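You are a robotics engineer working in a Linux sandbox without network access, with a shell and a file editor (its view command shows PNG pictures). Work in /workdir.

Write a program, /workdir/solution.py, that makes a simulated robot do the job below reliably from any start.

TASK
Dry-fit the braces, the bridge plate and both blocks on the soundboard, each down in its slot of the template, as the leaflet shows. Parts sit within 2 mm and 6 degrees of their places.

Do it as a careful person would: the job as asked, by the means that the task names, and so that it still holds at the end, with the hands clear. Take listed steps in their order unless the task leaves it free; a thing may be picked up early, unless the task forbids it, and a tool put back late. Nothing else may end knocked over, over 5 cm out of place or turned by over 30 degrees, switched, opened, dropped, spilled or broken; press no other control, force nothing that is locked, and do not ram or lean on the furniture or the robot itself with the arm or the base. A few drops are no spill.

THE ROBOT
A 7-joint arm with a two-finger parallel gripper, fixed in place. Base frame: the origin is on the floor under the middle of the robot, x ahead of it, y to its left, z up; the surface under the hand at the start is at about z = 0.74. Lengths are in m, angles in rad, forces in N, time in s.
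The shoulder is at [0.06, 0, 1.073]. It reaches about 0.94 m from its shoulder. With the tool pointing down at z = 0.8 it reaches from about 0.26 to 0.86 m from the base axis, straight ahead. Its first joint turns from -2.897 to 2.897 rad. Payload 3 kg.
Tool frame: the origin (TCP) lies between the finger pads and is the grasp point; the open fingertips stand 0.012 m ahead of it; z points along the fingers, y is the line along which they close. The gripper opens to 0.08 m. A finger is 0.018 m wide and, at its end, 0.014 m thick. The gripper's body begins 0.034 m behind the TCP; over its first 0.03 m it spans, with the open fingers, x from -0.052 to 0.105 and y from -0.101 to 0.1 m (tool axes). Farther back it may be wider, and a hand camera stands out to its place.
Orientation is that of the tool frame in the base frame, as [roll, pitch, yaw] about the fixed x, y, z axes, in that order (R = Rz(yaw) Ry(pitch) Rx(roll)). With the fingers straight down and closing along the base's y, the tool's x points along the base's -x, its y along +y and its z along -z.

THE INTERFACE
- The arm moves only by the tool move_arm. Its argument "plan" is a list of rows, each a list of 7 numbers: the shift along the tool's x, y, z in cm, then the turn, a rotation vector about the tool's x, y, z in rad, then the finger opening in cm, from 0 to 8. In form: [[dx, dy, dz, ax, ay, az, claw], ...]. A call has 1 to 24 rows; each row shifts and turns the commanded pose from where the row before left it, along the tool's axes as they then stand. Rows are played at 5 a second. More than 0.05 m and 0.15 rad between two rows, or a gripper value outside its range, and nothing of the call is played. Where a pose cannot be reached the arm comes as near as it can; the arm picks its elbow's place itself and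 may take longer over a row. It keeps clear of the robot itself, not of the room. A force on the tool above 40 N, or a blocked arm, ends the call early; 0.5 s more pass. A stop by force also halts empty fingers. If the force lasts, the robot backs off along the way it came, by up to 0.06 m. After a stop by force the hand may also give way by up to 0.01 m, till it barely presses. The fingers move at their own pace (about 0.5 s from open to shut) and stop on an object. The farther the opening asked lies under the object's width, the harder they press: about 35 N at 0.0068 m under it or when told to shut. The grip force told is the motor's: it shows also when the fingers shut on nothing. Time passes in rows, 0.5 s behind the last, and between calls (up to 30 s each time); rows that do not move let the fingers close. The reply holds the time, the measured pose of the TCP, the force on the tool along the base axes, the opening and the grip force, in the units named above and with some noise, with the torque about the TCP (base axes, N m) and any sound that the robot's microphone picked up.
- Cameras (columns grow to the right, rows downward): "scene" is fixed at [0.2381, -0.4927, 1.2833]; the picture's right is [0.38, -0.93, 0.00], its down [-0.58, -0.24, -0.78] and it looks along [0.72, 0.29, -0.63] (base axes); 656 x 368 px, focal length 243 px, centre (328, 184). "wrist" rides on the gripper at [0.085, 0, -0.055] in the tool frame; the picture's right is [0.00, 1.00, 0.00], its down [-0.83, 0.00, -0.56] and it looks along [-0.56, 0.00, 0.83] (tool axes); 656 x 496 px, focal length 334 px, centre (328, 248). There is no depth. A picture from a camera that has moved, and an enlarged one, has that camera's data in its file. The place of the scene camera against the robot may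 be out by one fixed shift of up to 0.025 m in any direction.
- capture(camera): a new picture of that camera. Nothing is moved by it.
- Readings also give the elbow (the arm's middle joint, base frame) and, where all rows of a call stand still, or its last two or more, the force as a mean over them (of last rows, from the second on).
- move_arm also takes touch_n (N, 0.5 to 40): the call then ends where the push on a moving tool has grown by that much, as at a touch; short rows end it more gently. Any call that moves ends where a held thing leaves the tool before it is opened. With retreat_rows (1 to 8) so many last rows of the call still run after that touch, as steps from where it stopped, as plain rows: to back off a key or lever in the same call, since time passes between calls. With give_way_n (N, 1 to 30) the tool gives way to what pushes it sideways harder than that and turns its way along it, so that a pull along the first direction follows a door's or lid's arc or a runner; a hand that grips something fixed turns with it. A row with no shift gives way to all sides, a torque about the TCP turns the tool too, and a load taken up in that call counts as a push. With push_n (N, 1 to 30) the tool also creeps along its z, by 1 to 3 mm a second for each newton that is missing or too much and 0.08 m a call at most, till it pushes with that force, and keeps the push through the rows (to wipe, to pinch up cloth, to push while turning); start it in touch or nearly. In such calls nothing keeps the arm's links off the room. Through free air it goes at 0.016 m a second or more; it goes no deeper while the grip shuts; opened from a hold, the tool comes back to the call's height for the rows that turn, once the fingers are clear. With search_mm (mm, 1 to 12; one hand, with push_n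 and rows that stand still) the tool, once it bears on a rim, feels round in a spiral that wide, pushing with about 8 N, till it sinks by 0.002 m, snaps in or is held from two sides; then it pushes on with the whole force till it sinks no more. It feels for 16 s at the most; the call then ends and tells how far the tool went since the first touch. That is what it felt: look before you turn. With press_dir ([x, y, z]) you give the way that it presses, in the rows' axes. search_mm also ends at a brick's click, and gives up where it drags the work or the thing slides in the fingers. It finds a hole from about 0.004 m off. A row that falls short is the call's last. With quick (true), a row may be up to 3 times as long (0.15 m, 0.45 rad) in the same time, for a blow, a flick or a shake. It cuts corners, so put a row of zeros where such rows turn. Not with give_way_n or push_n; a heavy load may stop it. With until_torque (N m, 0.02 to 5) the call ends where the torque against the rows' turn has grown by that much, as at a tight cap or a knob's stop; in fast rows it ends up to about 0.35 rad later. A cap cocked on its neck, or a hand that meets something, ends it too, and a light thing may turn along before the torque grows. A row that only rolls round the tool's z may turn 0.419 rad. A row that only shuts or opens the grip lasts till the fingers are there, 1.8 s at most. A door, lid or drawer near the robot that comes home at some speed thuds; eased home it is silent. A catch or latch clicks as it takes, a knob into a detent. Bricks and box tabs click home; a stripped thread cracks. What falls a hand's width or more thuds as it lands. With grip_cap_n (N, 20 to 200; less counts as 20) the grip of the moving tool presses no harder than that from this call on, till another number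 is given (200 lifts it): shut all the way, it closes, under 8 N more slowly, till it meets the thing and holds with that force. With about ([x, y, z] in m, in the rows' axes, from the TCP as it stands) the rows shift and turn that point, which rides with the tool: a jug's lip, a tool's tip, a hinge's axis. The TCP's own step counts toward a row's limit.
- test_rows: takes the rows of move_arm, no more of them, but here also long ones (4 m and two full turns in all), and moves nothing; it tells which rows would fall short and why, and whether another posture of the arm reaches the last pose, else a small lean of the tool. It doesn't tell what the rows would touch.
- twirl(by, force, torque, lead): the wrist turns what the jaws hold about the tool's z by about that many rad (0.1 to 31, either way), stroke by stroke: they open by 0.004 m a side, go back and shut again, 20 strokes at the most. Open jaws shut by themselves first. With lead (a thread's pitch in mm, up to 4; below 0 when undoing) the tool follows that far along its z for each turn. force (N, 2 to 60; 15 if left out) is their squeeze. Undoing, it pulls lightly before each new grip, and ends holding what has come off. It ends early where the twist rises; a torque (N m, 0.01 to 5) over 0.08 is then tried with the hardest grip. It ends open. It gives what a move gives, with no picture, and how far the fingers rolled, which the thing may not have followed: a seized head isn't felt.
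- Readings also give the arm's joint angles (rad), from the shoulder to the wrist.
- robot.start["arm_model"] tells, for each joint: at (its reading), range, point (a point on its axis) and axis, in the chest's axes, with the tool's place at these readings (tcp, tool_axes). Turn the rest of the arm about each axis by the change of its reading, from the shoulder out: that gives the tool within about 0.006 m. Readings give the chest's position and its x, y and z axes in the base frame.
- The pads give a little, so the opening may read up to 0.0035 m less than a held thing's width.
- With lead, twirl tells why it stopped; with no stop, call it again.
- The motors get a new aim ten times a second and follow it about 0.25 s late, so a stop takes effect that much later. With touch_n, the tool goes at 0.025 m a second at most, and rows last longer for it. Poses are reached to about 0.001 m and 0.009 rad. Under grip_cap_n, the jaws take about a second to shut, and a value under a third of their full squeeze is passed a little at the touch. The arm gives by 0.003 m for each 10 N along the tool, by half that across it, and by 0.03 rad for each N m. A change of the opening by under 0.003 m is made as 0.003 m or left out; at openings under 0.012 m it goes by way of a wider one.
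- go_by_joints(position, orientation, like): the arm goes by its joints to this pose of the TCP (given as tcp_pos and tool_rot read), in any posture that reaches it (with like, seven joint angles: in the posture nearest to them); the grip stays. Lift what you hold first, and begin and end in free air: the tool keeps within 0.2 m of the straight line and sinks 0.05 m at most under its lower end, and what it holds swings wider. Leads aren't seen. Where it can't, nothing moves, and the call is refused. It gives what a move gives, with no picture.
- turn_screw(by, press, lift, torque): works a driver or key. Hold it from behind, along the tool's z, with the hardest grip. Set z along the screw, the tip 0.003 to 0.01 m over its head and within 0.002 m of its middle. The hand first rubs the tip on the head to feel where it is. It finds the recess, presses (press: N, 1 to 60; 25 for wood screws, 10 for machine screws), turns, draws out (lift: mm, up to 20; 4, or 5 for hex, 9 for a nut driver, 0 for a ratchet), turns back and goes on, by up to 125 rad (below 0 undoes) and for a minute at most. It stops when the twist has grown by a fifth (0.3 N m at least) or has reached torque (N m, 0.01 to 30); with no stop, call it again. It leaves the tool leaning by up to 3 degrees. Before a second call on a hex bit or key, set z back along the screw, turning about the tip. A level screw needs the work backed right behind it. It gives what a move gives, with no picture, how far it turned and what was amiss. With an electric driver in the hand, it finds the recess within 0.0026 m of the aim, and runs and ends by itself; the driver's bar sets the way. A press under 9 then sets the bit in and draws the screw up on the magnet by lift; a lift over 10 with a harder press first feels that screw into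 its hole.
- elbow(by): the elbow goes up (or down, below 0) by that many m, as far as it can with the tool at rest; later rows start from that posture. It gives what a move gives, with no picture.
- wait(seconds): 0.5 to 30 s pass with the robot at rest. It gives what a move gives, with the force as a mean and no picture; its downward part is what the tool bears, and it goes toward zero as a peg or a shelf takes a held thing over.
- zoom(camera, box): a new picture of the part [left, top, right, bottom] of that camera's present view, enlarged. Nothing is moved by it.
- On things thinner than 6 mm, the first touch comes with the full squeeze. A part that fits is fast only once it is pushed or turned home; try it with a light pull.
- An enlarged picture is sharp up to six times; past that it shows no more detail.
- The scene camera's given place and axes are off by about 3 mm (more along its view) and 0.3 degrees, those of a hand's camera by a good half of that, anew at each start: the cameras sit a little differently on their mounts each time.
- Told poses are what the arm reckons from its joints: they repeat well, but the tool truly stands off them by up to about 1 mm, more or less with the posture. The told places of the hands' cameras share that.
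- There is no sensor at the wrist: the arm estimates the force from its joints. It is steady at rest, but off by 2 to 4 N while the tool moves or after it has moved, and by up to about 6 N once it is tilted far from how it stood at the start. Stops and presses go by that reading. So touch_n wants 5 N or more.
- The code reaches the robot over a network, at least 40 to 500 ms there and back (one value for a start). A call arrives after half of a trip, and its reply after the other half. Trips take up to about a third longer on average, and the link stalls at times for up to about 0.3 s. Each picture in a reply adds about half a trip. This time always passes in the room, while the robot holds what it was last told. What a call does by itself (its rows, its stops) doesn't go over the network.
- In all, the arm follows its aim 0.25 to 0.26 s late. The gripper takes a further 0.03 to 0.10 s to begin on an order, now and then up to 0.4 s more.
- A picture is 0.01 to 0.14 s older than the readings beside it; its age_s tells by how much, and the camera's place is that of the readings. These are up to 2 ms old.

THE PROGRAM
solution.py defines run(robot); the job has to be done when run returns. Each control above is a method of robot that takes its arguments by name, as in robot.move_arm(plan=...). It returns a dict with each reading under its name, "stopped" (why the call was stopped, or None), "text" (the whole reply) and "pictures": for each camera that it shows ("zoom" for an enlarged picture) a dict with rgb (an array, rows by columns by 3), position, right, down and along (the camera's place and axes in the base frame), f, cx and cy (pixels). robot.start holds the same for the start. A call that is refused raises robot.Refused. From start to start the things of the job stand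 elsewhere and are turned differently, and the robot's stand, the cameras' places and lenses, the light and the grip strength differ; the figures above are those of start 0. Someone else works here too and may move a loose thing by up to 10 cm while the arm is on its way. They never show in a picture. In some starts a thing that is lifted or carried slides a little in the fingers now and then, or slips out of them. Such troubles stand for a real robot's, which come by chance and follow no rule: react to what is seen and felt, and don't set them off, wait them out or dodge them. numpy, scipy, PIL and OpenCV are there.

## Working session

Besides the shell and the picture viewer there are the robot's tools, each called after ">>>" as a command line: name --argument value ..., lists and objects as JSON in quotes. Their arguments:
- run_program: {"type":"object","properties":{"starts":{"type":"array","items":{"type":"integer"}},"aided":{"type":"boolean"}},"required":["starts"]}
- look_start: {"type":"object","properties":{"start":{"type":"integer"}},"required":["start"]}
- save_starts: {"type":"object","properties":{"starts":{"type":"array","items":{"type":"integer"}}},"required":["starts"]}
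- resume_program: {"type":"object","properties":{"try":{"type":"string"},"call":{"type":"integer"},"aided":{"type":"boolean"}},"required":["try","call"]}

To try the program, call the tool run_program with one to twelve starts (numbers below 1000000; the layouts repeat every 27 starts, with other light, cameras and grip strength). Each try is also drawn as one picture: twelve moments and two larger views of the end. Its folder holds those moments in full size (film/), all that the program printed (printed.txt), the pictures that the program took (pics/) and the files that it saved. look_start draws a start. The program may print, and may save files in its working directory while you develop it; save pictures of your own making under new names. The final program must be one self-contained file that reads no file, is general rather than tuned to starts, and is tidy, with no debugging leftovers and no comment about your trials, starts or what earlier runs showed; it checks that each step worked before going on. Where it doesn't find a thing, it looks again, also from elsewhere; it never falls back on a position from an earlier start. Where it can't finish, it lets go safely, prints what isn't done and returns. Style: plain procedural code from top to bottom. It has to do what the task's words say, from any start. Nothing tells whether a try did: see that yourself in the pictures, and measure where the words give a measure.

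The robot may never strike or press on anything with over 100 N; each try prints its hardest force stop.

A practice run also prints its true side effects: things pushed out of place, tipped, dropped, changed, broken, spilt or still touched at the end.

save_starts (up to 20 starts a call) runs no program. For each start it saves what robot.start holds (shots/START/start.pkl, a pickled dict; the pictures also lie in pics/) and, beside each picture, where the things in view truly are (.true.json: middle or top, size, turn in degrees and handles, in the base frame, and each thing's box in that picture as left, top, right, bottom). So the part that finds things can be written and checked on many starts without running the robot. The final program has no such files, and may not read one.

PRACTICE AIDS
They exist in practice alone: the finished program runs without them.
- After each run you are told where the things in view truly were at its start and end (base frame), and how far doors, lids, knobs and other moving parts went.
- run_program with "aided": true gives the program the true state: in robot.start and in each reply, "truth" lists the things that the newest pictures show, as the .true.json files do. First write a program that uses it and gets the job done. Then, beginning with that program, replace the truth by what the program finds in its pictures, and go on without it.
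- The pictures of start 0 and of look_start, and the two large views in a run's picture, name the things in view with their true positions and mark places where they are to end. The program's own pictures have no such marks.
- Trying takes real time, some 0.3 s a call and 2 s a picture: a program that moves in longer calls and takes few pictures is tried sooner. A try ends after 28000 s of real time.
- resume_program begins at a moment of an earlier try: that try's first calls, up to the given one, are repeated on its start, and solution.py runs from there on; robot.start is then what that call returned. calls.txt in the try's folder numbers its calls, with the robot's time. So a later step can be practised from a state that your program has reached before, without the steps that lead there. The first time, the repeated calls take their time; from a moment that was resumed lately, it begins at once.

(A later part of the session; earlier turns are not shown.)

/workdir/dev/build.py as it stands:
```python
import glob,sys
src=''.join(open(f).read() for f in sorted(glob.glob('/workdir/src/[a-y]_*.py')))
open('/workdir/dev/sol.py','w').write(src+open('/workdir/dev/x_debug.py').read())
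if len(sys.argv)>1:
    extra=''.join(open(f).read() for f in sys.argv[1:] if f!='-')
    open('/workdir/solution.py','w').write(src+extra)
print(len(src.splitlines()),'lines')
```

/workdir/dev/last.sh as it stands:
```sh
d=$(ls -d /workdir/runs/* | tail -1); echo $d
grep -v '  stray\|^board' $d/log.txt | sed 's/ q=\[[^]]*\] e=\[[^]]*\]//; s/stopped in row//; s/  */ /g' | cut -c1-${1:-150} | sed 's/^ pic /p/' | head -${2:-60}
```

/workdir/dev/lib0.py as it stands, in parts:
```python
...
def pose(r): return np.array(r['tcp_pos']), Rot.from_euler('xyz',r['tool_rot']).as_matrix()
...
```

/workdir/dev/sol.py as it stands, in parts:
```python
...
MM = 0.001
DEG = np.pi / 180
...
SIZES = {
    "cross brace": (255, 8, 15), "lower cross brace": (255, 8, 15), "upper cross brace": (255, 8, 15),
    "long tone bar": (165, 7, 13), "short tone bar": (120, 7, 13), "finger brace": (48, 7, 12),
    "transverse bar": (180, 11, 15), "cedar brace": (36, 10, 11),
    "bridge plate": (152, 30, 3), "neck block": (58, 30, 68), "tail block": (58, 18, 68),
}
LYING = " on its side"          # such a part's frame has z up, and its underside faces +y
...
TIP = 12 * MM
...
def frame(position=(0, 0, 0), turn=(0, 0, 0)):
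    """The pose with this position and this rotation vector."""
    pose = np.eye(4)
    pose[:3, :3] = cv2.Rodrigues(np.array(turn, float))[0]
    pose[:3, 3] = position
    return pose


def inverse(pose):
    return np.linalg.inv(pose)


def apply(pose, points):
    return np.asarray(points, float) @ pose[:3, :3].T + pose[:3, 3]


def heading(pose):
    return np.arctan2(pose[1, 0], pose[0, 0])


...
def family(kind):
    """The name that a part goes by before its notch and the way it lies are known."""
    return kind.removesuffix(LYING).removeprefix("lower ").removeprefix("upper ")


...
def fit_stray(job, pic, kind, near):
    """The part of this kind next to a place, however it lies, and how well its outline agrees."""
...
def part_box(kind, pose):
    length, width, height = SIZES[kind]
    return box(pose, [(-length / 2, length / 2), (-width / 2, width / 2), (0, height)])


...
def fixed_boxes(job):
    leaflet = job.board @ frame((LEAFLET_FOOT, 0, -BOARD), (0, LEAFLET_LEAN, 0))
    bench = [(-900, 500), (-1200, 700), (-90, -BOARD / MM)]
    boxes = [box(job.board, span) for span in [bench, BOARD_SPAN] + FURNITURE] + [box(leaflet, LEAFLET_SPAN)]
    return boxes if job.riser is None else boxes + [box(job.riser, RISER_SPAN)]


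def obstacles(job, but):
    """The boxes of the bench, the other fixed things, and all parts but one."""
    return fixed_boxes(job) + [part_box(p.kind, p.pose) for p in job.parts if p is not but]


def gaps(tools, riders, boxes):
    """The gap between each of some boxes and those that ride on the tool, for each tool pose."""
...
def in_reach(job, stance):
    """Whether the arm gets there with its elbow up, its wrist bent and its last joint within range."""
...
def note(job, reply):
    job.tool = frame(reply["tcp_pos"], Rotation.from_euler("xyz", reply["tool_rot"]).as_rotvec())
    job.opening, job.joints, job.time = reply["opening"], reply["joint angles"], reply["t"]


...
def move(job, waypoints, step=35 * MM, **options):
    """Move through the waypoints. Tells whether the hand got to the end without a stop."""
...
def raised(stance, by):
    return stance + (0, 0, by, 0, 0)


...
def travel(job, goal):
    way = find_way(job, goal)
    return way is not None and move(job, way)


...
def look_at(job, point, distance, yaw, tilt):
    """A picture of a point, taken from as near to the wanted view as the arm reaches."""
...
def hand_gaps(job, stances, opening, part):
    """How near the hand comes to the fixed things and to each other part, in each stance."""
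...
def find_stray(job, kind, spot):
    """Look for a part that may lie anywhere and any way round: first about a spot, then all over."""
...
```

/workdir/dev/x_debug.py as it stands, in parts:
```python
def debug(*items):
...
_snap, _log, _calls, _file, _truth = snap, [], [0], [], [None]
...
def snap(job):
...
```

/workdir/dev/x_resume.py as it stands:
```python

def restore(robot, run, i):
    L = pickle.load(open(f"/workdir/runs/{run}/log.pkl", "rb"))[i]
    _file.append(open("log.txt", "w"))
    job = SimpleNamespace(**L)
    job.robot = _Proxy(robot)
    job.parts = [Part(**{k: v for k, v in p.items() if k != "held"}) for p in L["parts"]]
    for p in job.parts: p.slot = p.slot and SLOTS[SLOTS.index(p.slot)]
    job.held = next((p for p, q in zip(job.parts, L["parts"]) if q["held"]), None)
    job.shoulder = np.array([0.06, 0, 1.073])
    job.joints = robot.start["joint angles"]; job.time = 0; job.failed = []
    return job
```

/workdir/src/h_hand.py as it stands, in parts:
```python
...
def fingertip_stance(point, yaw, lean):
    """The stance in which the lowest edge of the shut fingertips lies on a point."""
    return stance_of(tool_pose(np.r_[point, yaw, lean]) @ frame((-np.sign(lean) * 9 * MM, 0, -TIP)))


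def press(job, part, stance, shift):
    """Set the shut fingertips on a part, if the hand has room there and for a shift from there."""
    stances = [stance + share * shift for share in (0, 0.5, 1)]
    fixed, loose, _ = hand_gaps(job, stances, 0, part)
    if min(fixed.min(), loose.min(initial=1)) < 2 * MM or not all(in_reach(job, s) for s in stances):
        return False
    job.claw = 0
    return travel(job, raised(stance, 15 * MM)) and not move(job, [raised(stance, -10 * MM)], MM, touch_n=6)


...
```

```bash
cd /workdir; dev/last.sh 130 90
```

```text
/workdir/runs/034_start0
 #1 t=301.4 move 6 -> [560.4 437.4 926.5] op=80.1 g=0 F=[2. 0. 0.] 
p0
 #3 t=304.5 move 6 -> [559.9 435.5 817.8] op=80.1 g=0 F=[-0. -1. 0.] 
p1
found short tone bar [-114.5 560.1 -20.9 | -0.0 0.0 151.8] False
 #5 t=311.2 move 24 -> [452.4 362.3 817.4] op=0.0 g=27 F=[ 1. -0. -1.] 
 #6 t=314.0 move 11 -> [565.4 465.4 781.2] op=0.0 g=27 F=[ 0. -0. -1.] 
 #7 t=318.3 move 24 {'touch_n': 6} -> [566.1 465. 766. ] op=0.0 g=28 F=[ 1. -1. 2.] STOP 18: the force on the tool changed by as m
 #8 t=323.1 move 21 -> [600.8 447.7 765.4] op=0.0 g=27 F=[-3. 0. 4.] 
 #9 t=324.7 move 5 -> [601.6 446.5 808.6] op=0.0 g=27 F=[-0. -0. 1.] 
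True
 #10 t=330.4 move 24 -> [461.6 351.4 927.4] op=80.1 g=0 F=[ 2. -0. 0.] 
 #11 t=333.6 move 13 -> [558.9 436.8 926.4] op=80.1 g=0 F=[ 2. -0. -0.] 
p2
 #13 t=336.6 move 7 -> [592.6 419.7 817.2] op=80.1 g=0 F=[ 2. -0. -0.] 
p3
found short tone bar [-80.4 543.2 -20.9 | -0.0 0.0 152.0] False
 #15 t=343.2 move 24 -> [550.4 400.7 816.6] op=0.0 g=27 F=[ 0. -1. 1.] 
 #16 t=345.0 move 6 -> [600.4 449.4 780.6] op=0.0 g=27 F=[-0. -0. 1.] 
 #17 t=349.3 move 24 {'touch_n': 6} -> [600.1 448.6 765.5] op=0.0 g=27 F=[-1. -1. 1.] STOP 18: the force on the tool changed by as
 #18 t=354.1 move 21 -> [635.9 431.7 765.6] op=0.0 g=27 F=[-2. 1. 4.] 
 #19 t=355.7 move 5 -> [636. 430. 808.9] op=0.0 g=27 F=[ 0. 0. -0.] 
True
 #20 t=357.9 move 7 -> [586.9 422.2 928.2] op=79.4 g=0 F=[-0. -2. -1.] 
p4
 #22 t=364.5 move 24 -> [561.9 383. 927.2] op=79.4 g=0 F=[ 2. 0. -1.] 
 #23 t=366.9 move 9 -> [624.5 404.4 816.9] op=79.4 g=0 F=[ 0. -0. 0.] 
p5
found short tone bar [-47.2 526.3 -20.9 | -0.0 0.0 152.1] False
 #25 t=373.7 move 24 -> [562.5 383.2 817.4] op=0.0 g=26 F=[ 1. 0. -1.] 
 #26 t=376.0 move 8 -> [616.4 441.2 780.5] op=0.0 g=27 F=[-1. -2. -0.] 
 #27 t=380.4 move 24 {'touch_n': 6} -> [616.1 441.3 765.6] op=0.0 g=27 F=[ 1. -1. 1.] STOP 19: the force on the tool changed by as
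 #28 t=383.2 move 11 -> [606.6 422.4 763.7] op=0.0 g=27 F=[1. 1. 0.] 
 #29 t=384.8 move 5 -> [606.7 422.6 808.9] op=0.0 g=27 F=[-0. 0. -1.] 
True
 #30 t=387.3 move 9 -> [599.4 408.4 928.1] op=80.1 g=0 F=[ 0. -0. -1.] 
p6
 #32 t=393.8 move 24 -> [593.2 387.3 927.8] op=80.1 g=0 F=[0. 1. 0.] 
 #33 t=395.4 move 5 -> [621.3 398.7 817.5] op=80.1 g=0 F=[ 1. -0. 1.] 
p7
found short tone bar on its side [-50.5 519.9 -20.9 | -0.0 0.0 -27.9] False
 #35 t=401.6 move 24 -> [580.9 402.7 816.9] op=0.0 g=28 F=[ 0. -0. -0.] 
 #36 t=403.0 move 4 -> [618.3 443.2 776.6] op=0.0 g=28 F=[-0. -0. 1.] 
 #37 t=407.4 move 24 {'touch_n': 6} -> [617.9 443.7 761.1] op=0.0 g=27 F=[ 0. -2. 2.] STOP 19: the force on the tool changed by as
 #38 t=410.2 move 11 -> [626.3 461.3 759.8] op=0.0 g=27 F=[ 0. -1. -0.] 
 #39 t=411.8 move 5 -> [626.4 461.6 805. ] op=0.0 g=28 F=[ 0. -1. -1.] 
True
 #40 t=414.2 move 9 -> [597.2 401.5 928.9] op=79.8 g=0 F=[-0. -0. -0.] 
p8
 #42 t=420.6 move 24 -> [620.7 397.8 844.8] op=79.8 g=0 F=[-1. 0. 1.] 
 #43 t=421.5 move 1 -> [619.5 398.3 817.7] op=79.8 g=0 F=[1. 1. 0.] 
p9
found short tone bar on its side [-51.4 519.2 -20.9 | -0.0 0.0 -27.8] False
```

```bash
cd /workdir; tail -3 runs/034_start0/calls.txt | cut -c1-150; python3 - <<'EOF'
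p='src/h_hand.py'; s=open(p).read()
i=s.index("def press(job")
new='''def press(job, part, stance, shifts):
    """Set the shut fingertips on a part, if the hand has room there and for some shifts from there."""
    stances = [stance] + [stance + np.r_[shift, 0, 0] for shift in shifts]
    fixed, loose, _ = hand_gaps(job, stances, 0, part)
    if min(fixed.min(), loose.min(initial=1)) < 2 * MM or not all(in_reach(job, s) for s in stances):
        return False
    job.claw = 0
    return travel(job, raised(stance, 15 * MM)) and not move(job, [raised(stance, -10 * MM)], MM, touch_n=6)


def stroke(job, part, stance, shifts):
    """Press the shut fingertips on a part and draw them along. Tells whether that was done."""
    if not press(job, part, stance, shifts):
        return False
    pressed = raised(stance, job.tool[2, 3] - stance[2] - MM)
    move(job, [pressed] + [pressed + np.r_[shift, 0, 0] for shift in shifts], 2 * MM)
    move(job, [raised(job.stance, 45 * MM)], 10 * MM)
    return True


def roll_up(job, part):
    """Stand a lying brace up: press on it near its underside and roll it over that edge."""
    _, width, height = np.array(SIZES[part.kind]) * MM
    moved = frame(part.pose[:3, 1] * 20 * MM) @ part.pose
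    if gaps([moved], [part_box(part.kind, np.eye(4))], obstacles(job, part)[1:]).min() < 5 * MM:
        return False
    edge = part.pose @ frame((0, width / 2, 0))
    arc = [apply(edge @ frame(turn=(-roll * DEG, 0, 0)), (0, -3 * MM, height)) for roll in range(0, 90, 8)]
    arc.append(arc[-1] + part.pose[:3, 1] * 8 * MM)
    return any(stroke(job, part, fingertip_stance(arc[0], heading(part.pose) + way * 90 * DEG, way * 12 * DEG), arc - arc[0])
               for way in (1, -1))


def drag_clear(job, part):
    """Draw a part away from the fixed things that keep the hand from gripping it."""
    own, others, fixed = [part_box(part.kind, np.eye(4))], obstacles(job, part)[1:], fixed_boxes(job)[1:]
    needed = np.array([0.02 + min(2 * half[2], 0.1) for _, half in fixed])
    allowed, shifts = np.minimum(gaps([part.pose], own, others)[0] - 0.5 * MM, 3 * MM), []
    for distance, way in product((15, 30, 50, 80), np.arange(16) * np.pi / 8):
        shift = np.array([np.cos(way), np.sin(way), 0]) * distance * MM
        path = [frame(share * shift[:3]) @ part.pose for share in np.linspace(0.1, 1, 10)]
        if np.all(gaps(path, own, others) > allowed):
            room = min(1, (gaps(path[-1:], own, fixed) / needed).min())
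            shifts.append((room - 5 * max(0, np.hypot(*path[-1][:2, 3]) - 0.75) - 0.5 * distance * MM, shift))
'''
open(p,'w').write(s[:i]+new)
EOF
cat > dev/x_exp.py <<'EOF'

def run(robot):
    job = restore(robot, "034_start0", 9)
    note(job, robot.start)
    spot = np.array([0.61, 0.435, 0.74])
    part = find_stray(job, "short tone bar", spot); job.parts.append(part)
    debug("found", part.kind, inverse(job.board) @ part.pose, part.stray)
    for trial in range(3):
        across = part.pose[:3, 1] * -np.sign(part.pose[1, 1])
        if LYING in part.kind:
            debug(roll_up(job, part))
        else:
            point = part.pose[:3, 3] + (0, 0, 0.013)
            debug(stroke(job, part, fingertip_stance(point, 90 * DEG, 0), [across * 0.02]))
        job.parts.remove(part)
        part = find_stray(job, "short tone bar", part.pose[:3, 3]); job.parts.append(part)
        debug("found", part.kind, inverse(job.board) @ part.pose, part.stray)
EOF
python3 dev/build.py dev/x_debug.py dev/x_resume.py dev/x_exp.py
```

```text
160 420.6 s move_arm
161 421.5 s move_arm
162 421.6 s capture
1402 lines
```

>>> resume_program --try "034_start0" --call 162 --aided true

```text
start 0: the program ran to its end; ended at 521 s after 36 calls; force stops 0; side effects: none; picture: runs/035_start0/film.png
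truly, at the start (base frame, m): lower cross brace middle [0.686, 0.226, 0.748], turned -2.0 degrees; upper cross brace middle [0.714, 0.257, 0.747], turned 0.0 degrees; transverse bar middle [0.781, 0.196, 0.747], turned 1.0 degrees; long tone bar middle [0.578, 0.323, 0.746], turned 7.0 degrees; short tone bar middle [0.559, 0.387, 0.746], turned -23.0 degrees; finger brace middle [0.581, -0.326, 0.746], turned -5.0 degrees; finger brace middle [0.721, -0.358, 0.746], turned -16.0 degrees; finger brace middle [0.498, -0.336, 0.746], turned -3.0 degrees; finger brace middle [0.624, -0.375, 0.746], turned 30.0 degrees; finger brace middle [0.624, -0.481, 0.746], turned -17.0 degrees; finger brace middle [0.62, -0.442, 0.746], turned -11.0 degrees; cedar brace middle [0.501, -0.427, 0.745], turned -21.0 degrees; cedar brace middle [0.535, -0.465, 0.745], turned -22.0 degrees; cedar brace middle [0.52, -0.509, 0.745], turned 7.0 degrees; cedar brace middle [0.675, -0.554, 0.745], turned 10.0 degrees; neck block middle [0.823, -0.347, 0.774], turned -93.0 degrees
truly, at the end (base frame, m): lower cross brace middle [0.635, -0.055, 0.768], turned -45.0 degrees; upper cross brace middle [0.696, -0.055, 0.768], turned -135.0 degrees; transverse bar middle [0.781, 0.196, 0.747], turned 1.0 degrees; long tone bar middle [0.67, 0.041, 0.767], turned 13.0 degrees; short tone bar middle [0.616, 0.441, 0.743], turned -28.0 degrees; finger brace middle [0.581, -0.326, 0.746], turned -5.0 degrees; finger brace middle [0.721, -0.358, 0.746], turned -16.0 degrees; finger brace middle [0.498, -0.336, 0.746], turned -3.0 degrees; finger brace middle [0.624, -0.375, 0.746], turned 30.0 degrees; finger brace middle [0.624, -0.481, 0.746], turned -17.0 degrees; finger brace middle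 [0.62, -0.442, 0.746], turned -11.0 degrees; cedar brace middle [0.501, -0.427, 0.745], turned -21.0 degrees; cedar brace middle [0.535, -0.465, 0.745], turned -22.0 degrees; cedar brace middle [0.52, -0.509, 0.745], turned 7.0 degrees; cedar brace middle [0.675, -0.554, 0.745], turned 10.0 degrees; neck block middle [0.823, -0.347, 0.774], turned -93.0 degrees
```

```bash
cd /workdir; dev/last.sh 130 90
```

```text
/workdir/runs/035_start0
 #1 t=427.1 move 24 -> [594. 401.7 927.8] op=79.8 g=0 F=[ 2. -1. -1.] 
 #2 t=428.0 move 1 -> [593.8 401.7 927.7] op=79.8 g=0 F=[ 2. -1. -1.] 
p0
 #4 t=434.7 move 24 -> [620.7 398.1 844.9] op=79.8 g=0 F=[ 0. -1. 2.] 
 #5 t=435.5 move 1 -> [620.5 397.8 817.9] op=79.8 g=0 F=[ 1. -0. 1.] 
p1
found short tone bar on its side [-51.1 519.2 -20.9 | -0.0 0.0 -27.9] False
 #7 t=442.2 move 24 -> [580.5 401.6 817.6] op=0.0 g=19 F=[-2. 0. -1.] 
 #8 t=443.6 move 4 -> [616.8 442.9 776.2] op=0.0 g=18 F=[-1. 0. 1.] 
 #9 t=448.2 move 24 {'touch_n': 6} -> [617.1 442.6 760.9] op=0.0 g=18 F=[-0. 0. 1.] STOP 20: the force on the tool changed by as m
 #10 t=452.2 move 17 -> [624.8 458.4 756.2] op=0.0 g=19 F=[-0. -2. 1.] 
 #11 t=454.0 move 5 -> [624.7 458.2 801.1] op=0.0 g=19 F=[-0. -1. -1.] 
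True
 #12 t=456.4 move 9 -> [596.1 400.8 928.2] op=79.8 g=0 F=[ 1. -0. -0.] 
p2
 #14 t=463.2 move 24 -> [622.3 403.5 844.9] op=79.8 g=0 F=[0. 0. 2.] 
 #15 t=464.0 move 1 -> [622.9 403.8 818. ] op=79.8 g=0 F=[-0. 1. -0.] 
p3
found short tone bar [-48.3 525.3 -20.9 | -0.0 0.0 152.2] False
 #17 t=470.9 move 24 -> [561.9 382.9 816.7] op=0.0 g=27 F=[-0. -1. -2.] 
 #18 t=473.1 move 8 -> [615.3 440.3 780.9] op=0.0 g=27 F=[-1. -1. 1.] 
 #19 t=477.4 move 24 {'touch_n': 6} -> [614.4 440.4 765.6] op=0.0 g=27 F=[ 2. -1. 1.] STOP 18: the force on the tool changed by as
 #20 t=480.2 move 11 -> [606. 421.4 764.6] op=0.0 g=28 F=[-0. -1. -1.] 
 #21 t=481.8 move 5 -> [605.5 421.8 809.7] op=0.0 g=27 F=[-0. -1. -1.] 
True
 #22 t=484.3 move 9 -> [599.1 407.1 928.4] op=80.1 g=0 F=[2. 1. 0.] 
p4
 #24 t=490.9 move 24 -> [593.2 386.5 928.2] op=80.1 g=0 F=[-1. -0. 0.] 
 #25 t=492.5 move 5 -> [621.2 397.3 817.7] op=80.1 g=0 F=[ 0. -0. 0.] 
p5
found short tone bar on its side [-51.1 518.6 -20.9 | -0.0 0.0 -28.4] False
 #27 t=498.8 move 24 -> [581.6 401.3 817.6] op=0.0 g=27 F=[-2. -0. 1.] 
 #28 t=500.4 move 4 -> [616.8 440.9 775.3] op=0.0 g=28 F=[ 0. -0. 0.] 
 #29 t=504.9 move 24 {'touch_n': 6} -> [617.3 442. 761.1] op=0.0 g=27 F=[0. 0. 2.] STOP 19: the force on the tool changed by as mu
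 #30 t=508.9 move 17 -> [625.2 457.5 755.8] op=0.0 g=27 F=[ 1. -2. -0.] 
 #31 t=510.6 move 5 -> [624.4 457.3 801.6] op=0.0 g=27 F=[ 0. -1. 0.] 
True
 #32 t=513.0 move 9 -> [595.8 400.1 928.5] op=80.1 g=0 F=[ 1. -1. 0.] 
p6
 #34 t=519.8 move 24 -> [623.5 404.9 844.6] op=80.1 g=0 F=[ 1. -1. 1.] 
 #35 t=520.6 move 1 -> [624.1 405.1 817.2] op=80.1 g=0 F=[-0. -0. 3.] 
p7
found short tone bar on its side [-48.0 526.2 -20.9 | -0.0 0.0 -28.1] False
```

```bash
cd /workdir; sed -i 's/(0, -3 \* MM, height)) for roll/(0, -1.8 * MM, height)) for roll/' src/h_hand.py; sed -i 's/for trial in range(3)/for trial in range(9)/' dev/x_exp.py; python3 dev/build.py dev/x_debug.py dev/x_resume.py dev/x_exp.py
```

```text
1402 lines
```

>>> resume_program --try "034_start0" --call 162 --aided true

```text
start 0: the program ran to its end; ended at 689 s after 96 calls; force stops 0; side effects: none; picture: runs/036_start0/film.png
truly, at the start (base frame, m): lower cross brace middle [0.686, 0.226, 0.748], turned -2.0 degrees; upper cross brace middle [0.714, 0.257, 0.747], turned 0.0 degrees; transverse bar middle [0.781, 0.196, 0.747], turned 1.0 degrees; long tone bar middle [0.578, 0.323, 0.746], turned 7.0 degrees; short tone bar middle [0.559, 0.387, 0.746], turned -23.0 degrees; finger brace middle [0.581, -0.326, 0.746], turned -5.0 degrees; finger brace middle [0.721, -0.358, 0.746], turned -16.0 degrees; finger brace middle [0.498, -0.336, 0.746], turned -3.0 degrees; finger brace middle [0.624, -0.375, 0.746], turned 30.0 degrees; finger brace middle [0.624, -0.481, 0.746], turned -17.0 degrees; finger brace middle [0.62, -0.442, 0.746], turned -11.0 degrees; cedar brace middle [0.501, -0.427, 0.745], turned -21.0 degrees; cedar brace middle [0.535, -0.465, 0.745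], turned -22.0 degrees; cedar brace middle [0.52, -0.509, 0.745], turned 7.0 degrees; cedar brace middle [0.675, -0.554, 0.745], turned 10.0 degrees; neck block middle [0.823, -0.347, 0.774], turned -93.0 degrees
truly, at the end (base frame, m): lower cross brace middle [0.635, -0.055, 0.768], turned -45.0 degrees; upper cross brace middle [0.696, -0.055, 0.768], turned -135.0 degrees; transverse bar middle [0.781, 0.196, 0.747], turned 1.0 degrees; long tone bar middle [0.67, 0.041, 0.767], turned 13.0 degrees; short tone bar middle [0.61, 0.432, 0.743], turned -25.0 degrees; finger brace middle [0.581, -0.326, 0.746], turned -5.0 degrees; finger brace middle [0.721, -0.358, 0.746], turned -16.0 degrees; finger brace middle [0.498, -0.336, 0.746], turned -3.0 degrees; finger brace middle [0.624, -0.375, 0.746], turned 30.0 degrees; finger brace middle [0.624, -0.481, 0.746], turned -17.0 degrees; finger brace middle [0.62, -0.442, 0.746], turned -11.0 degrees; cedar brace middle [0.501, -0.427, 0.745], turned -21.0 degrees; cedar brace middle [0.535, -0.465, 0.745], turned -22.0 degrees; cedar brace middle [0.52, -0.509, 0.745], turned 7.0 degrees; cedar brace middle [0.675, -0.554, 0.745], turned 10.0 degrees; neck block middle [0.823, -0.347, 0.774], turned -93.0 degrees
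```

```bash
cd /workdir; dev/last.sh 130 900 | grep 'found\|True\|False\|move 1[5-9]'
```

```text
found short tone bar on its side [-51.8 519.3 -20.9 | -0.0 0.0 -27.9] False
 #10 t=451.8 move 17 -> [624.3 458.3 755.1] op=0.0 g=19 F=[-0. -2. -1.] 
True
found short tone bar on its side [-51.7 518.9 -20.9 | -0.0 0.0 -27.6] False
 #20 t=479.6 move 17 -> [624.8 457.3 755.2] op=0.0 g=27 F=[ 0. -0. 1.] 
True
found short tone bar on its side [-51.8 517.7 -20.9 | -0.0 0.0 -27.8] False
 #30 t=506.9 move 17 -> [623.5 456.8 754.7] op=0.0 g=28 F=[-0. -1. 0.] 
True
found short tone bar on its side [-52.2 518.3 -20.9 | -0.0 0.0 -28.1] False
 #40 t=535.2 move 17 -> [624.2 457.3 754.9] op=0.0 g=27 F=[ 0. -3. -0.] 
True
found short tone bar on its side [-51.9 517.7 -20.9 | -0.0 0.0 -27.4] False
 #50 t=563.8 move 17 -> [623. 456.9 755.1] op=0.0 g=27 F=[-0. -1. 2.] 
True
found short tone bar on its side [-52.7 518.0 -20.9 | -0.0 0.0 -27.1] False
 #60 t=592.0 move 17 -> [622.8 456.8 754.6] op=0.0 g=27 F=[-1. -0. -0.] 
True
found short tone bar on its side [-51.9 517.5 -20.8 | -0.0 0.0 -26.5] False
 #70 t=620.6 move 17 -> [622.7 457.5 754.6] op=0.0 g=27 F=[ 1. -2. -0.] 
True
found short tone bar on its side [-52.7 518.8 -20.9 | -0.0 0.0 -26.3] False
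 #80 t=649.1 move 17 -> [622.5 458.5 755.2] op=0.0 g=24 F=[ 1. -1. 1.] 
True
found short tone bar on its side [-53.4 517.6 -20.9 | -0.0 0.0 -25.2] False
 #90 t=676.9 move 17 -> [621.1 457.4 755.2] op=0.0 g=19 F=[ 0. -1. 1.] 
True
found short tone bar on its side [-53.5 517.2 -20.9 | -0.0 0.0 -24.7] False
```

```bash
cd /workdir; cat > dev/x_exp.py <<'EOF'

def run(robot):
    job = restore(robot, "034_start0", 9)
    note(job, robot.start)
    spot = np.array([0.61, 0.435, 0.74])
    def tr():
        snap(job)
        return next((t for t in _truth[0] if t["name"] == "short tone bar"), None)
    for inset, lean in ((2, 12), (3.5, 12), (3, 25)):
        part = find_stray(job, "short tone bar", spot); job.parts.append(part)
        debug("found", part.kind, inverse(job.board) @ part.pose, part.stray)
        if LYING not in part.kind:
            across = part.pose[:3, 1] * -np.sign(part.pose[1, 1])
            stroke(job, part, fingertip_stance(part.pose[:3, 3] + (0, 0, 0.013), 90 * DEG, 0), [across * 0.02])
            job.parts.remove(part)
            part = find_stray(job, "short tone bar", spot); job.parts.append(part)
        debug("XX", str(tr()))
        _, width, height = np.array(SIZES[part.kind]) * MM
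        edge = part.pose @ frame((0, width / 2, 0))
        arc = np.array([apply(edge @ frame(turn=(-roll * DEG, 0, 0)), (0, -inset * MM, height)) for roll in range(0, 90, 12)])
        stance = fingertip_stance(arc[0], heading(part.pose) + 90 * DEG, lean * DEG)
        if press(job, part, stance, arc - arc[0]):
            pressed = raised(stance, job.tool[2, 3] - stance[2] - MM)
            for p in arc:
                move(job, [pressed + np.r_[p - arc[0], 0, 0]], 2 * MM)
                t = tr()
                tip = apply(inverse(edge) @ job.tool, (0.009, 0, TIP))
                debug("XX", inset, "edge", (tip[1:] / MM).round(1), t and ((apply(inverse(edge), t["centre"])[1:] / MM).round(1), t.get("tilt"), t.get("foot_top_z")))
            move(job, [raised(job.stance, 45 * MM)], 10 * MM)
        job.parts.remove(part)
EOF
python3 dev/build.py dev/x_debug.py dev/x_resume.py dev/x_exp.py
```

```text
1402 lines
```

>>> resume_program --try "034_start0" --call 162 --aided true

```text
start 0: the program ran to its end; ended at 525 s after 79 calls; force stops 0; side effects: none; picture: runs/037_start0/film.png
truly, at the start (base frame, m): lower cross brace middle [0.686, 0.226, 0.748], turned -2.0 degrees; upper cross brace middle [0.714, 0.257, 0.747], turned 0.0 degrees; transverse bar middle [0.781, 0.196, 0.747], turned 1.0 degrees; long tone bar middle [0.578, 0.323, 0.746], turned 7.0 degrees; short tone bar middle [0.559, 0.387, 0.746], turned -23.0 degrees; finger brace middle [0.581, -0.326, 0.746], turned -5.0 degrees; finger brace middle [0.721, -0.358, 0.746], turned -16.0 degrees; finger brace middle [0.498, -0.336, 0.746], turned -3.0 degrees; finger brace middle [0.624, -0.375, 0.746], turned 30.0 degrees; finger brace middle [0.624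, -0.481, 0.746], turned -17.0 degrees; finger brace middle [0.62, -0.442, 0.746], turned -11.0 degrees; cedar brace middle [0.501, -0.427, 0.745], turned -21.0 degrees; cedar brace middle [0.535, -0.465, 0.745], turned -22.0 degrees; cedar brace middle [0.52, -0.509, 0.745], turned 7.0 degrees; cedar brace middle [0.675, -0.554, 0.745], turned 10.0 degrees; neck block middle [0.823, -0.347, 0.774], turned -93.0 degrees
truly, at the end (base frame, m): lower cross brace middle [0.635, -0.055, 0.768], turned -45.0 degrees; upper cross brace middle [0.696, -0.055, 0.768], turned -135.0 degrees; transverse bar middle [0.781, 0.196, 0.747], turned 1.0 degrees; long tone bar middle [0.67, 0.041, 0.767], turned 13.0 degrees; short tone bar middle [0.613, 0.436, 0.743], turned -28.0 degrees; finger brace middle [0.581, -0.326, 0.746], turned -5.0 degrees; finger brace middle [0.721, -0.358, 0.746], turned -16.0 degrees; finger brace middle [0.498, -0.336, 0.746], turned -3.0 degrees; finger brace middle [0.624, -0.375, 0.746], turned 30.0 degrees; finger brace middle [0.624, -0.481, 0.746], turned -17.0 degrees; finger brace middle [0.62, -0.442, 0.746], turned -11.0 degrees; cedar brace middle [0.501, -0.427, 0.745], turned -21.0 degrees; cedar brace middle [0.535, -0.465, 0.745], turned -22.0 degrees; cedar brace middle [0.52, -0.509, 0.745], turned 7.0 degrees; cedar brace middle [0.675, -0.554, 0.745], turned 10.0 degrees; neck block middle [0.823, -0.347, 0.774], turned -93.0 degrees
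```

```bash
cd /workdir; dev/last.sh 330 900 | grep 'found\|XX'
```

```text
found short tone bar on its side [-51.5 519.4 -20.8 | -0.0 0.0 -27.8] False
XX {'name': 'short tone bar', 'centre': [0.612, 0.434, 0.743], 'size': [0.12, 0.007, 0.013], 'yaw': -28.0, 'tilt': 90, 'foot_top_z': [0.74, 0.747]}
XX 2 edge [-2.5 6.8] (array([-5.9, 2.3]), 90, [0.74, 0.747])
XX 2 edge [-1.1 7.1] (array([-5.1, 3.3]), 79, [0.74, 0.749])
XX 2 edge [1. 5.6] (array([-5.9, 2.3]), 90, [0.74, 0.747])
XX 2 edge [1.9 4.8] (array([-5.9, 2.3]), 90, [0.74, 0.747])
XX 2 edge [3.9 5.4] (array([-5.9, 2.3]), 90, [0.74, 0.747])
XX 2 edge [5.2 3.9] (array([-5.9, 2.3]), 90, [0.74, 0.747])
XX 2 edge [6.2 3. ] (array([-5.9, 2.3]), 90, [0.74, 0.747])
XX 2 edge [6. 1.7] (array([-5.9, 2.3]), 90, [0.74, 0.747])
found short tone bar on its side [-51.5 518.7 -20.8 | -0.0 0.0 -27.8] False
XX {'name': 'short tone bar', 'centre': [0.613, 0.434, 0.743], 'size': [0.12, 0.007, 0.013], 'yaw': -28.0, 'tilt': 90, 'foot_top_z': [0.74, 0.747]}
XX 3.50 edge [-4.2 6.8] (array([-5.3, 2.3]), 90, [0.74, 0.747])
XX 3.50 edge [-2.3 6.8] (array([-5.3, 2.3]), 90, [0.74, 0.747])
XX 3.50 edge [-0.6 6.9] (array([-3. , 2.3]), 89, [0.74, 0.747])
XX 3.50 edge [1. 6.9] (array([-2.1, 2.3]), 89, [0.74, 0.747])
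XX 3.50 edge [2.5 7.1] (array([-0.8, 3.3]), 80, [0.74, 0.749])
XX 3.50 edge [5.8 7. ] (array([1. , 5.3]), 60, [0.74, 0.752])
XX 3.50 edge [6. 6.8] (array([1. , 5.3]), 58, [0.74, 0.752])
XX 3.50 edge [6. 1.2] (array([-3.5, 2.3]), 90, [0.74, 0.747])
found short tone bar on its side [-50.3 520.9 -20.9 | -0.0 0.0 -28.2] False
XX {'name': 'short tone bar', 'centre': [0.613, 0.436, 0.743], 'size': [0.12, 0.007, 0.013], 'yaw': -28.0, 'tilt': 90, 'foot_top_z': [0.74, 0.747]}
XX 3 edge [-3.3 6.8] (array([-6. , 2.4]), 90, [0.74, 0.747])
XX 3 edge [-2.1 6.8] (array([-6. , 3.4]), 86, [0.74, 0.748])
XX 3 edge [0.4 7. ] (array([-4.7, 4.4]), 71, [0.74, 0.751])
XX 3 edge [1.5 5.5] (array([-6. , 2.4]), 90, [0.74, 0.747])
XX 3 edge [3.8 5.1] (array([-6. , 2.4]), 90, [0.74, 0.747])
XX 3 edge [5.3 5.3] (array([-6. , 2.4]), 90, [0.74, 0.747])
XX 3 edge [5.1 3.6] (array([-6. , 2.4]), 90, [0.74, 0.747])
XX 3 edge [6.4 2.8] (array([-6. , 2.4]), 90, [0.74, 0.747])
```

```bash
cd /workdir; cat > dev/x_exp.py <<'EOF'

def run(robot):
    job = restore(robot, "034_start0", 9)
    note(job, robot.start)
    spot = np.array([0.61, 0.435, 0.74])
    def find():
        job.parts = [p for p in job.parts if family(p.kind) != "short tone bar"]
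        part = fit_stray(job, look_at(job, spot, 0.17, 1.0, 0), "short tone bar", spot)[0]
        job.parts.append(part); spot[:2] = part.pose[:2, 3]
        return part
    part = find()
    for inset, pre, step, lean in [(i, p, s, l) for p, s, l in ((3, 4, 12), (3, 10, 12), (2, 4, 4), (4.5, 4, 25)) for i in (2.7, 3.3, 3.9, 4.5)]:
        if LYING not in part.kind:
            across = part.pose[:3, 1] * -np.sign(part.pose[1, 1])
            stroke(job, part, fingertip_stance(part.pose[:3, 3] + (0, 0, 0.013), 90 * DEG, 0), [across * 0.02])
            part = find()
        if part.pose[1, 3] > 0.44:
            across = part.pose[:3, 1] * -np.sign(part.pose[1, 1])
            stroke(job, part, fingertip_stance(part.pose[:3, 3] + (0, 0, 0.007), 90 * DEG, 0), [across * 0.03])
            part = find()
        _, width, height = np.array(SIZES[part.kind]) * MM
        stance = fingertip_stance(apply(part.pose, (0, width / 2 - inset * MM, height)), heading(part.pose) + 90 * DEG, lean * DEG)
        shift = part.pose[:3, 1] * 20 * MM
        before = part.pose
        if press(job, part, stance, [shift]):
            pressed = raised(stance, job.tool[2, 3] - stance[2] - pre * MM)
            move(job, [pressed, pressed + np.r_[shift, 0, 0]], step * MM)
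            move(job, [raised(job.stance, 45 * MM)], 10 * MM)
            part = find()
            debug("XX", inset, pre, step, lean, part.kind, inverse(before) @ part.pose)
EOF
python3 dev/build.py dev/x_debug.py dev/x_resume.py dev/x_exp.py
```

```text
1402 lines
```

>>> resume_program --try "034_start0" --call 162 --aided true

```text
start 0: the program ran to its end; ended at 860 s after 155 calls; force stops 0; side effects: none; picture: runs/038_start0/film.png
truly, at the start (base frame, m): lower cross brace middle [0.686, 0.226, 0.748], turned -2.0 degrees; upper cross brace middle [0.714, 0.257, 0.747], turned 0.0 degrees; transverse bar middle [0.781, 0.196, 0.747], turned 1.0 degrees; long tone bar middle [0.578, 0.323, 0.746], turned 7.0 degrees; short tone bar middle [0.559, 0.387, 0.746], turned -23.0 degrees; finger brace middle [0.581, -0.326, 0.746], turned -5.0 degrees; finger brace middle [0.721, -0.358, 0.746], turned -16.0 degrees; finger brace middle [0.498, -0.336, 0.746], turned -3.0 degrees; finger brace middle [0.624, -0.375, 0.746], turned 30.0 degrees; finger brace middle [0.624, -0.481, 0.746], turned -17.0 degrees; finger brace middle [0.62, -0.442, 0.746], turned -11.0 degrees; cedar brace middle [0.501, -0.427, 0.745], turned -21.0 degrees; cedar brace middle [0.535, -0.465, 0.745], turned -22.0 degrees; cedar brace middle [0.52, -0.509, 0.745], turned 7.0 degrees; cedar brace middle [0.675, -0.554, 0.745], turned 10.0 degrees; neck block middle [0.823, -0.347, 0.774], turned -93.0 degrees
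truly, at the end (base frame, m): lower cross brace middle [0.635, -0.055, 0.768], turned -45.0 degrees; upper cross brace middle [0.696, -0.055, 0.768], turned -135.0 degrees; transverse bar middle [0.781, 0.196, 0.747], turned 1.0 degrees; long tone bar middle [0.67, 0.041, 0.767], turned 13.0 degrees; short tone bar middle [0.62, 0.429, 0.743], turned -27.0 degrees; finger brace middle [0.581, -0.326, 0.746], turned -5.0 degrees; finger brace middle [0.721, -0.358, 0.746], turned -16.0 degrees; finger brace middle [0.498, -0.336, 0.746], turned -3.0 degrees; finger brace middle [0.624, -0.375, 0.746], turned 30.0 degrees; finger brace middle [0.624, -0.481, 0.746], turned -17.0 degrees; finger brace middle [0.62, -0.442, 0.746], turned -11.0 degrees; cedar brace middle [0.501, -0.427, 0.745], turned -21.0 degrees; cedar brace middle [0.535, -0.465, 0.745], turned -22.0 degrees; cedar brace middle [0.52, -0.509, 0.745], turned 7.0 degrees; cedar brace middle [0.675, -0.554, 0.745], turned 10.0 degrees; neck block middle [0.823, -0.347, 0.774], turned -93.0 degrees
```

```bash
cd /workdir; dev/last.sh 330 900 | grep -A12 'CRASH'; dev/last.sh 330 900 | grep 'XX'
```

```text
XX 2.70 3 4 12 short tone bar [0.6 8.5 -0.1 | -0.0 -0.0 -180.0]
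XX 3.30 3 4 12 short tone bar on its side [0.6 2.0 -0.0 | -0.0 0.0 0.2]
XX 3.90 3 4 12 short tone bar on its side [0.2 3.5 -0.0 | -0.0 0.0 0.9]
XX 4.50 3 4 12 short tone bar on its side [1.2 4.3 0.0 | 0.0 0.0 -0.0]
XX 2.70 3 10 12 short tone bar on its side [0.1 2.0 -0.0 | 0.0 0.0 0.4]
XX 3.30 3 10 12 short tone bar on its side [0.1 0.2 0.0 | 0.0 0.0 0.2]
XX 3.90 3 10 12 short tone bar on its side [0.5 3.0 -0.0 | -0.0 -0.0 -0.2]
XX 4.50 3 10 12 short tone bar on its side [1.4 0.9 0.1 | -0.0 -0.0 0.2]
XX 2.70 2 4 4 short tone bar on its side [0.0 1.3 0.0 | -0.0 0.0 0.6]
XX 3.30 2 4 4 short tone bar on its side [0.3 3.2 0.0 | 0.0 0.0 -0.3]
XX 3.90 2 4 4 short tone bar [1.6 11.1 -0.0 | 0.0 -0.0 -179.5]
XX 4.50 2 4 4 short tone bar [1.2 13.1 -0.0 | 0.0 -0.0 -179.9]
XX 2.70 4.50 4 25 short tone bar on its side [-0.3 -0.9 0.0 | -0.0 0.0 -0.5]
XX 3.30 4.50 4 25 short tone bar on its side [0.7 -4.6 0.0 | -0.0 -0.0 -1.2]
XX 3.90 4.50 4 25 short tone bar on its side [0.3 1.6 -0.1 | 0.0 0.0 0.1]
XX 4.50 4.50 4 25 short tone bar on its side [1.0 3.6 0.1 | -0.0 -0.0 0.3]
```

```bash
cd /workdir; python3 - <<'EOF'
p='dev/x_exp.py'; s=open(p).read()
s=s.replace("((3, 4, 12), (3, 10, 12), (2, 4, 4), (4.5, 4, 25)) for i in (2.7, 3.3, 3.9, 4.5)]","((2, 4, 4), (1, 4, 4), (1.5, 4, 0.5), (1, 4, 8), (1.5, 2, 4)) for i in (3.5, 4.2, 4.9, 5.6)]")
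open(p,'w').write(s)
EOF
python3 dev/build.py dev/x_debug.py dev/x_resume.py dev/x_exp.py
```

```text
1402 lines
```

>>> resume_program --try "034_start0" --call 162 --aided true

```text
start 0: the program ran to its end; ended at 493 s after 26 calls; force stops 0; side effects: none; picture: runs/039_start0/film.png
truly, at the start (base frame, m): lower cross brace middle [0.686, 0.226, 0.748], turned -2.0 degrees; upper cross brace middle [0.714, 0.257, 0.747], turned 0.0 degrees; transverse bar middle [0.781, 0.196, 0.747], turned 1.0 degrees; long tone bar middle [0.578, 0.323, 0.746], turned 7.0 degrees; short tone bar middle [0.559, 0.387, 0.746], turned -23.0 degrees; finger brace middle [0.581, -0.326, 0.746], turned -5.0 degrees; finger brace middle [0.721, -0.358, 0.746], turned -16.0 degrees; finger brace middle [0.498, -0.336, 0.746], turned -3.0 degrees; finger brace middle [0.624, -0.375, 0.746], turned 30.0 degrees; finger brace middle [0.624, -0.481, 0.746], turned -17.0 degrees; finger brace middle [0.62, -0.442, 0.746], turned -11.0 degrees; cedar brace middle [0.501, -0.427, 0.745], turned -21.0 degrees; cedar brace middle [0.535, -0.465, 0.745], turned -22.0 degrees; cedar brace middle [0.52, -0.509, 0.745], turned 7.0 degrees; cedar brace middle [0.675, -0.554, 0.745], turned 10.0 degrees; neck block middle [0.823, -0.347, 0.774], turned -93.0 degrees
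truly, at the end (base frame, m): lower cross brace middle [0.635, -0.055, 0.768], turned -45.0 degrees; upper cross brace middle [0.696, -0.055, 0.768], turned -135.0 degrees; transverse bar middle [0.781, 0.196, 0.747], turned 1.0 degrees; long tone bar middle [0.67, 0.041, 0.767], turned 13.0 degrees; short tone bar middle [0.614, 0.438, 0.743], turned -28.0 degrees; finger brace middle [0.581, -0.326, 0.746], turned -5.0 degrees; finger brace middle [0.721, -0.358, 0.746], turned -16.0 degrees; finger brace middle [0.498, -0.336, 0.746], turned -3.0 degrees; finger brace middle [0.624, -0.375, 0.746], turned 30.0 degrees; finger brace middle [0.624, -0.481, 0.746], turned -17.0 degrees; finger brace middle [0.62, -0.442, 0.746], turned -11.0 degrees; cedar brace middle [0.501, -0.427, 0.745], turned -21.0 degrees; cedar brace middle [0.535, -0.465, 0.745], turned -22.0 degrees; cedar brace middle [0.52, -0.509, 0.745], turned 7.0 degrees; cedar brace middle [0.675, -0.554, 0.745], turned 10.0 degrees; neck block middle [0.823, -0.347, 0.774], turned -93.0 degrees
```

```bash
cd /workdir; dev/last.sh 330 900 | grep -A12 'CRASH'; dev/last.sh 330 900 | grep 'XX'
```

```text
XX 3.50 1 4 8 short tone bar on its side [0.6 0.3 0.0 | -0.0 0.0 -0.2]
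XX 4.20 1 4 8 short tone bar on its side [0.2 1.0 -0.0 | 0.0 -0.0 -0.1]
XX 4.90 1 4 8 short tone bar on its side [-0.5 2.6 -0.0 | 0.0 0.0 -0.4]
```

```bash
cd /workdir; sed -i 's/if part.pose\[1, 3\] > 0.44:/if part.pose[1, 3] > 0.42:/' dev/x_exp.py; python3 dev/build.py dev/x_debug.py dev/x_resume.py dev/x_exp.py
```

```text
1402 lines
```

>>> resume_program --try "034_start0" --call 162 --aided true

```text
start 0: the program ran to its end; ended at 786 s after 150 calls; force stops 1, the hardest at 40 N; side effects: none; picture: runs/040_start0/film.png
truly, at the start (base frame, m): lower cross brace middle [0.686, 0.226, 0.748], turned -2.0 degrees; upper cross brace middle [0.714, 0.257, 0.747], turned 0.0 degrees; transverse bar middle [0.781, 0.196, 0.747], turned 1.0 degrees; long tone bar middle [0.578, 0.323, 0.746], turned 7.0 degrees; short tone bar middle [0.559, 0.387, 0.746], turned -23.0 degrees; finger brace middle [0.581, -0.326, 0.746], turned -5.0 degrees; finger brace middle [0.721, -0.358, 0.746], turned -16.0 degrees; finger brace middle [0.498, -0.336, 0.746], turned -3.0 degrees; finger brace middle [0.624, -0.375, 0.746], turned 30.0 degrees; finger brace middle [0.624, -0.481, 0.746], turned -17.0 degrees; finger brace middle [0.62, -0.442, 0.746], turned -11.0 degrees; cedar brace middle [0.501, -0.427, 0.745], turned -21.0 degrees; cedar brace middle [0.535, -0.465, 0.745], turned -22.0 degrees; cedar brace middle [0.52, -0.509, 0.745], turned 7.0 degrees; cedar brace middle [0.675, -0.554, 0.745], turned 10.0 degrees; neck block middle [0.823, -0.347, 0.774], turned -93.0 degrees
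truly, at the end (base frame, m): lower cross brace middle [0.635, -0.055, 0.768], turned -45.0 degrees; upper cross brace middle [0.696, -0.055, 0.768], turned -135.0 degrees; transverse bar middle [0.781, 0.196, 0.747], turned 1.0 degrees; long tone bar middle [0.67, 0.041, 0.767], turned 13.0 degrees; short tone bar middle [0.609, 0.424, 0.743], turned -26.0 degrees; finger brace middle [0.581, -0.326, 0.746], turned -5.0 degrees; finger brace middle [0.721, -0.358, 0.746], turned -16.0 degrees; finger brace middle [0.498, -0.336, 0.746], turned -3.0 degrees; finger brace middle [0.624, -0.375, 0.746], turned 30.0 degrees; finger brace middle [0.624, -0.481, 0.746], turned -17.0 degrees; finger brace middle [0.62, -0.442, 0.746], turned -11.0 degrees; cedar brace middle [0.501, -0.427, 0.745], turned -21.0 degrees; cedar brace middle [0.535, -0.465, 0.745], turned -22.0 degrees; cedar brace middle [0.52, -0.509, 0.745], turned 7.0 degrees; cedar brace middle [0.675, -0.554, 0.745], turned 10.0 degrees; neck block middle [0.823, -0.347, 0.774], turned -93.0 degrees
```

```bash
cd /workdir; dev/last.sh 330 900 | grep -A12 'CRASH'; dev/last.sh 330 900 | grep 'XX'
```

```text
XX 3.50 2 4 4 short tone bar on its side [0.0 5.8 -0.0 | 0.0 0.0 -0.0]
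XX 4.20 2 4 4 short tone bar on its side [0.1 3.1 -0.0 | 0.0 -0.0 0.1]
XX 4.90 2 4 4 short tone bar on its side [-0.0 4.0 0.0 | -0.0 0.0 0.3]
XX 5.60 2 4 4 short tone bar on its side [0.3 1.1 0.1 | -0.0 -0.0 -0.1]
XX 3.50 1 4 4 short tone bar on its side [0.6 3.3 0.1 | -0.0 0.0 0.9]
XX 4.20 1 4 4 short tone bar on its side [-0.1 5.6 -0.0 | 0.0 -0.0 -0.0]
XX 4.90 1 4 4 short tone bar on its side [-0.3 2.4 0.0 | 0.0 -0.0 0.1]
XX 5.60 1 4 4 short tone bar on its side [1.2 8.3 -0.0 | -0.0 -0.0 0.2]
XX 3.50 1.50 4 0.50 short tone bar on its side [-0.7 -0.3 -0.0 | 0.0 0.0 0.2]
XX 4.20 1.50 4 0.50 short tone bar on its side [-0.1 1.0 0.0 | -0.0 -0.0 0.4]
XX 4.90 1.50 4 0.50 short tone bar on its side [0.0 0.8 -0.0 | 0.0 0.0 0.1]
XX 5.60 1.50 4 0.50 short tone bar on its side [-0.0 2.4 0.0 | -0.0 -0.0 -0.9]
XX 3.50 1 4 8 short tone bar on its side [0.0 -0.7 0.0 | 0.0 0.0 -0.0]
XX 4.20 1 4 8 short tone bar [0.2 7.1 0.0 | -0.0 0.0 -179.9]
XX 4.90 1 4 8 short tone bar on its side [-0.2 3.8 -0.1 | -0.0 -0.0 0.2]
XX 5.60 1 4 8 short tone bar on its side [-0.2 1.5 -0.0 | 0.0 0.0 0.1]
XX 3.50 1.50 2 4 short tone bar on its side [0.0 -0.8 0.0 | -0.0 0.0 -0.1]
XX 4.20 1.50 2 4 short tone bar on its side [0.2 1.2 -0.0 | 0.0 -0.0 0.4]
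XX 4.90 1.50 2 4 short tone bar on its side [0.3 15.5 0.0 | -0.0 0.0 -0.5]
XX 5.60 1.50 2 4 short tone bar on its side [-0.3 22.5 0.0 | 0.0 -0.0 -0.1]
```

```bash
cd /workdir; dev/last.sh 230 900 | grep -B6 -A6 'STOP<' | head -50
```

```text
 #15 t=464.4 move 5 -> [602. 412. 826.1] op=80.1 g=0 F=[ 2. 1. -1.] 
p2
XX 3.50 2 4 4 short tone bar on its side [0.0 5.8 -0.0 | 0.0 0.0 -0.0]
 #17 t=467.0 move 6 -> [606. 420.8 774.8] op=0.0 g=27 F=[ 1. -0. 0.] 
 #18 t=471.5 move 24 {'touch_n': 6} -> [605.8 420.9 760.4] op=0.0 g=27 F=[0. 0. 1.] STOP 19: the force on the tool changed by as much as was asked; t 
 #19 t=472.8 move 6 -> [608. 423.9 760.2] op=0.0 g=0 F=[-0. -0. 2.] STOP 4: the force on the tool passed its limit at 40 N (the readi 
STOP<4: the force on the tool passed its limit at >
 #20 t=474.4 move 5 -> [607.8 423.4 804.9] op=0.0 g=0 F=[-0. -0. -1.] 
 #21 t=476.0 move 5 -> [603.8 416.5 825.8] op=80.1 g=0 F=[ 1. -0. 1.] 
p3
XX 4.20 2 4 4 short tone bar on its side [0.1 3.1 -0.0 | 0.0 -0.0 0.1]
 #23 t=478.7 move 6 -> [607.2 422.9 775.7] op=0.0 g=25 F=[ 0. -1. -1.] 
 #24 t=483.0 move 24 {'touch_n': 6} -> [606.8 422.2 760.3] op=0.0 g=26 F=[ 1. -0. 2.] STOP 18: the force on the tool changed by as much as was asked; t 
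```

```bash
cd /workdir; cat > dev/x_exp.py <<'EOF'

def run(robot):
    job = restore(robot, "034_start0", 9)
    note(job, robot.start)
    spot = np.array([0.61, 0.435, 0.74])
    def find():
        job.parts = [p for p in job.parts if family(p.kind) != "short tone bar"]
        part = fit_stray(job, look_at(job, spot, 0.17, np.arctan2(spot[1], spot[0]), 0), "short tone bar", spot)[0]
        job.parts.append(part); spot[:2] = part.pose[:2, 3]
        return part
    part = find()
    debug("XX riser", inverse(job.board) @ job.riser)
    for p in job.parts:
        if not p.slot: debug("XX", p.kind, inverse(job.riser) @ p.pose)
    stroke(job, part, fingertip_stance(part.pose[:3, 3] + (0, 0, 0.007), 90 * DEG, 0), [np.array([0, -0.03, 0])])
    part = find()
    look_at(job, job.riser[:3, 3], 0.2, 0, 0.3)
EOF
python3 dev/build.py dev/x_debug.py dev/x_resume.py dev/x_exp.py
```

```text
1402 lines
```

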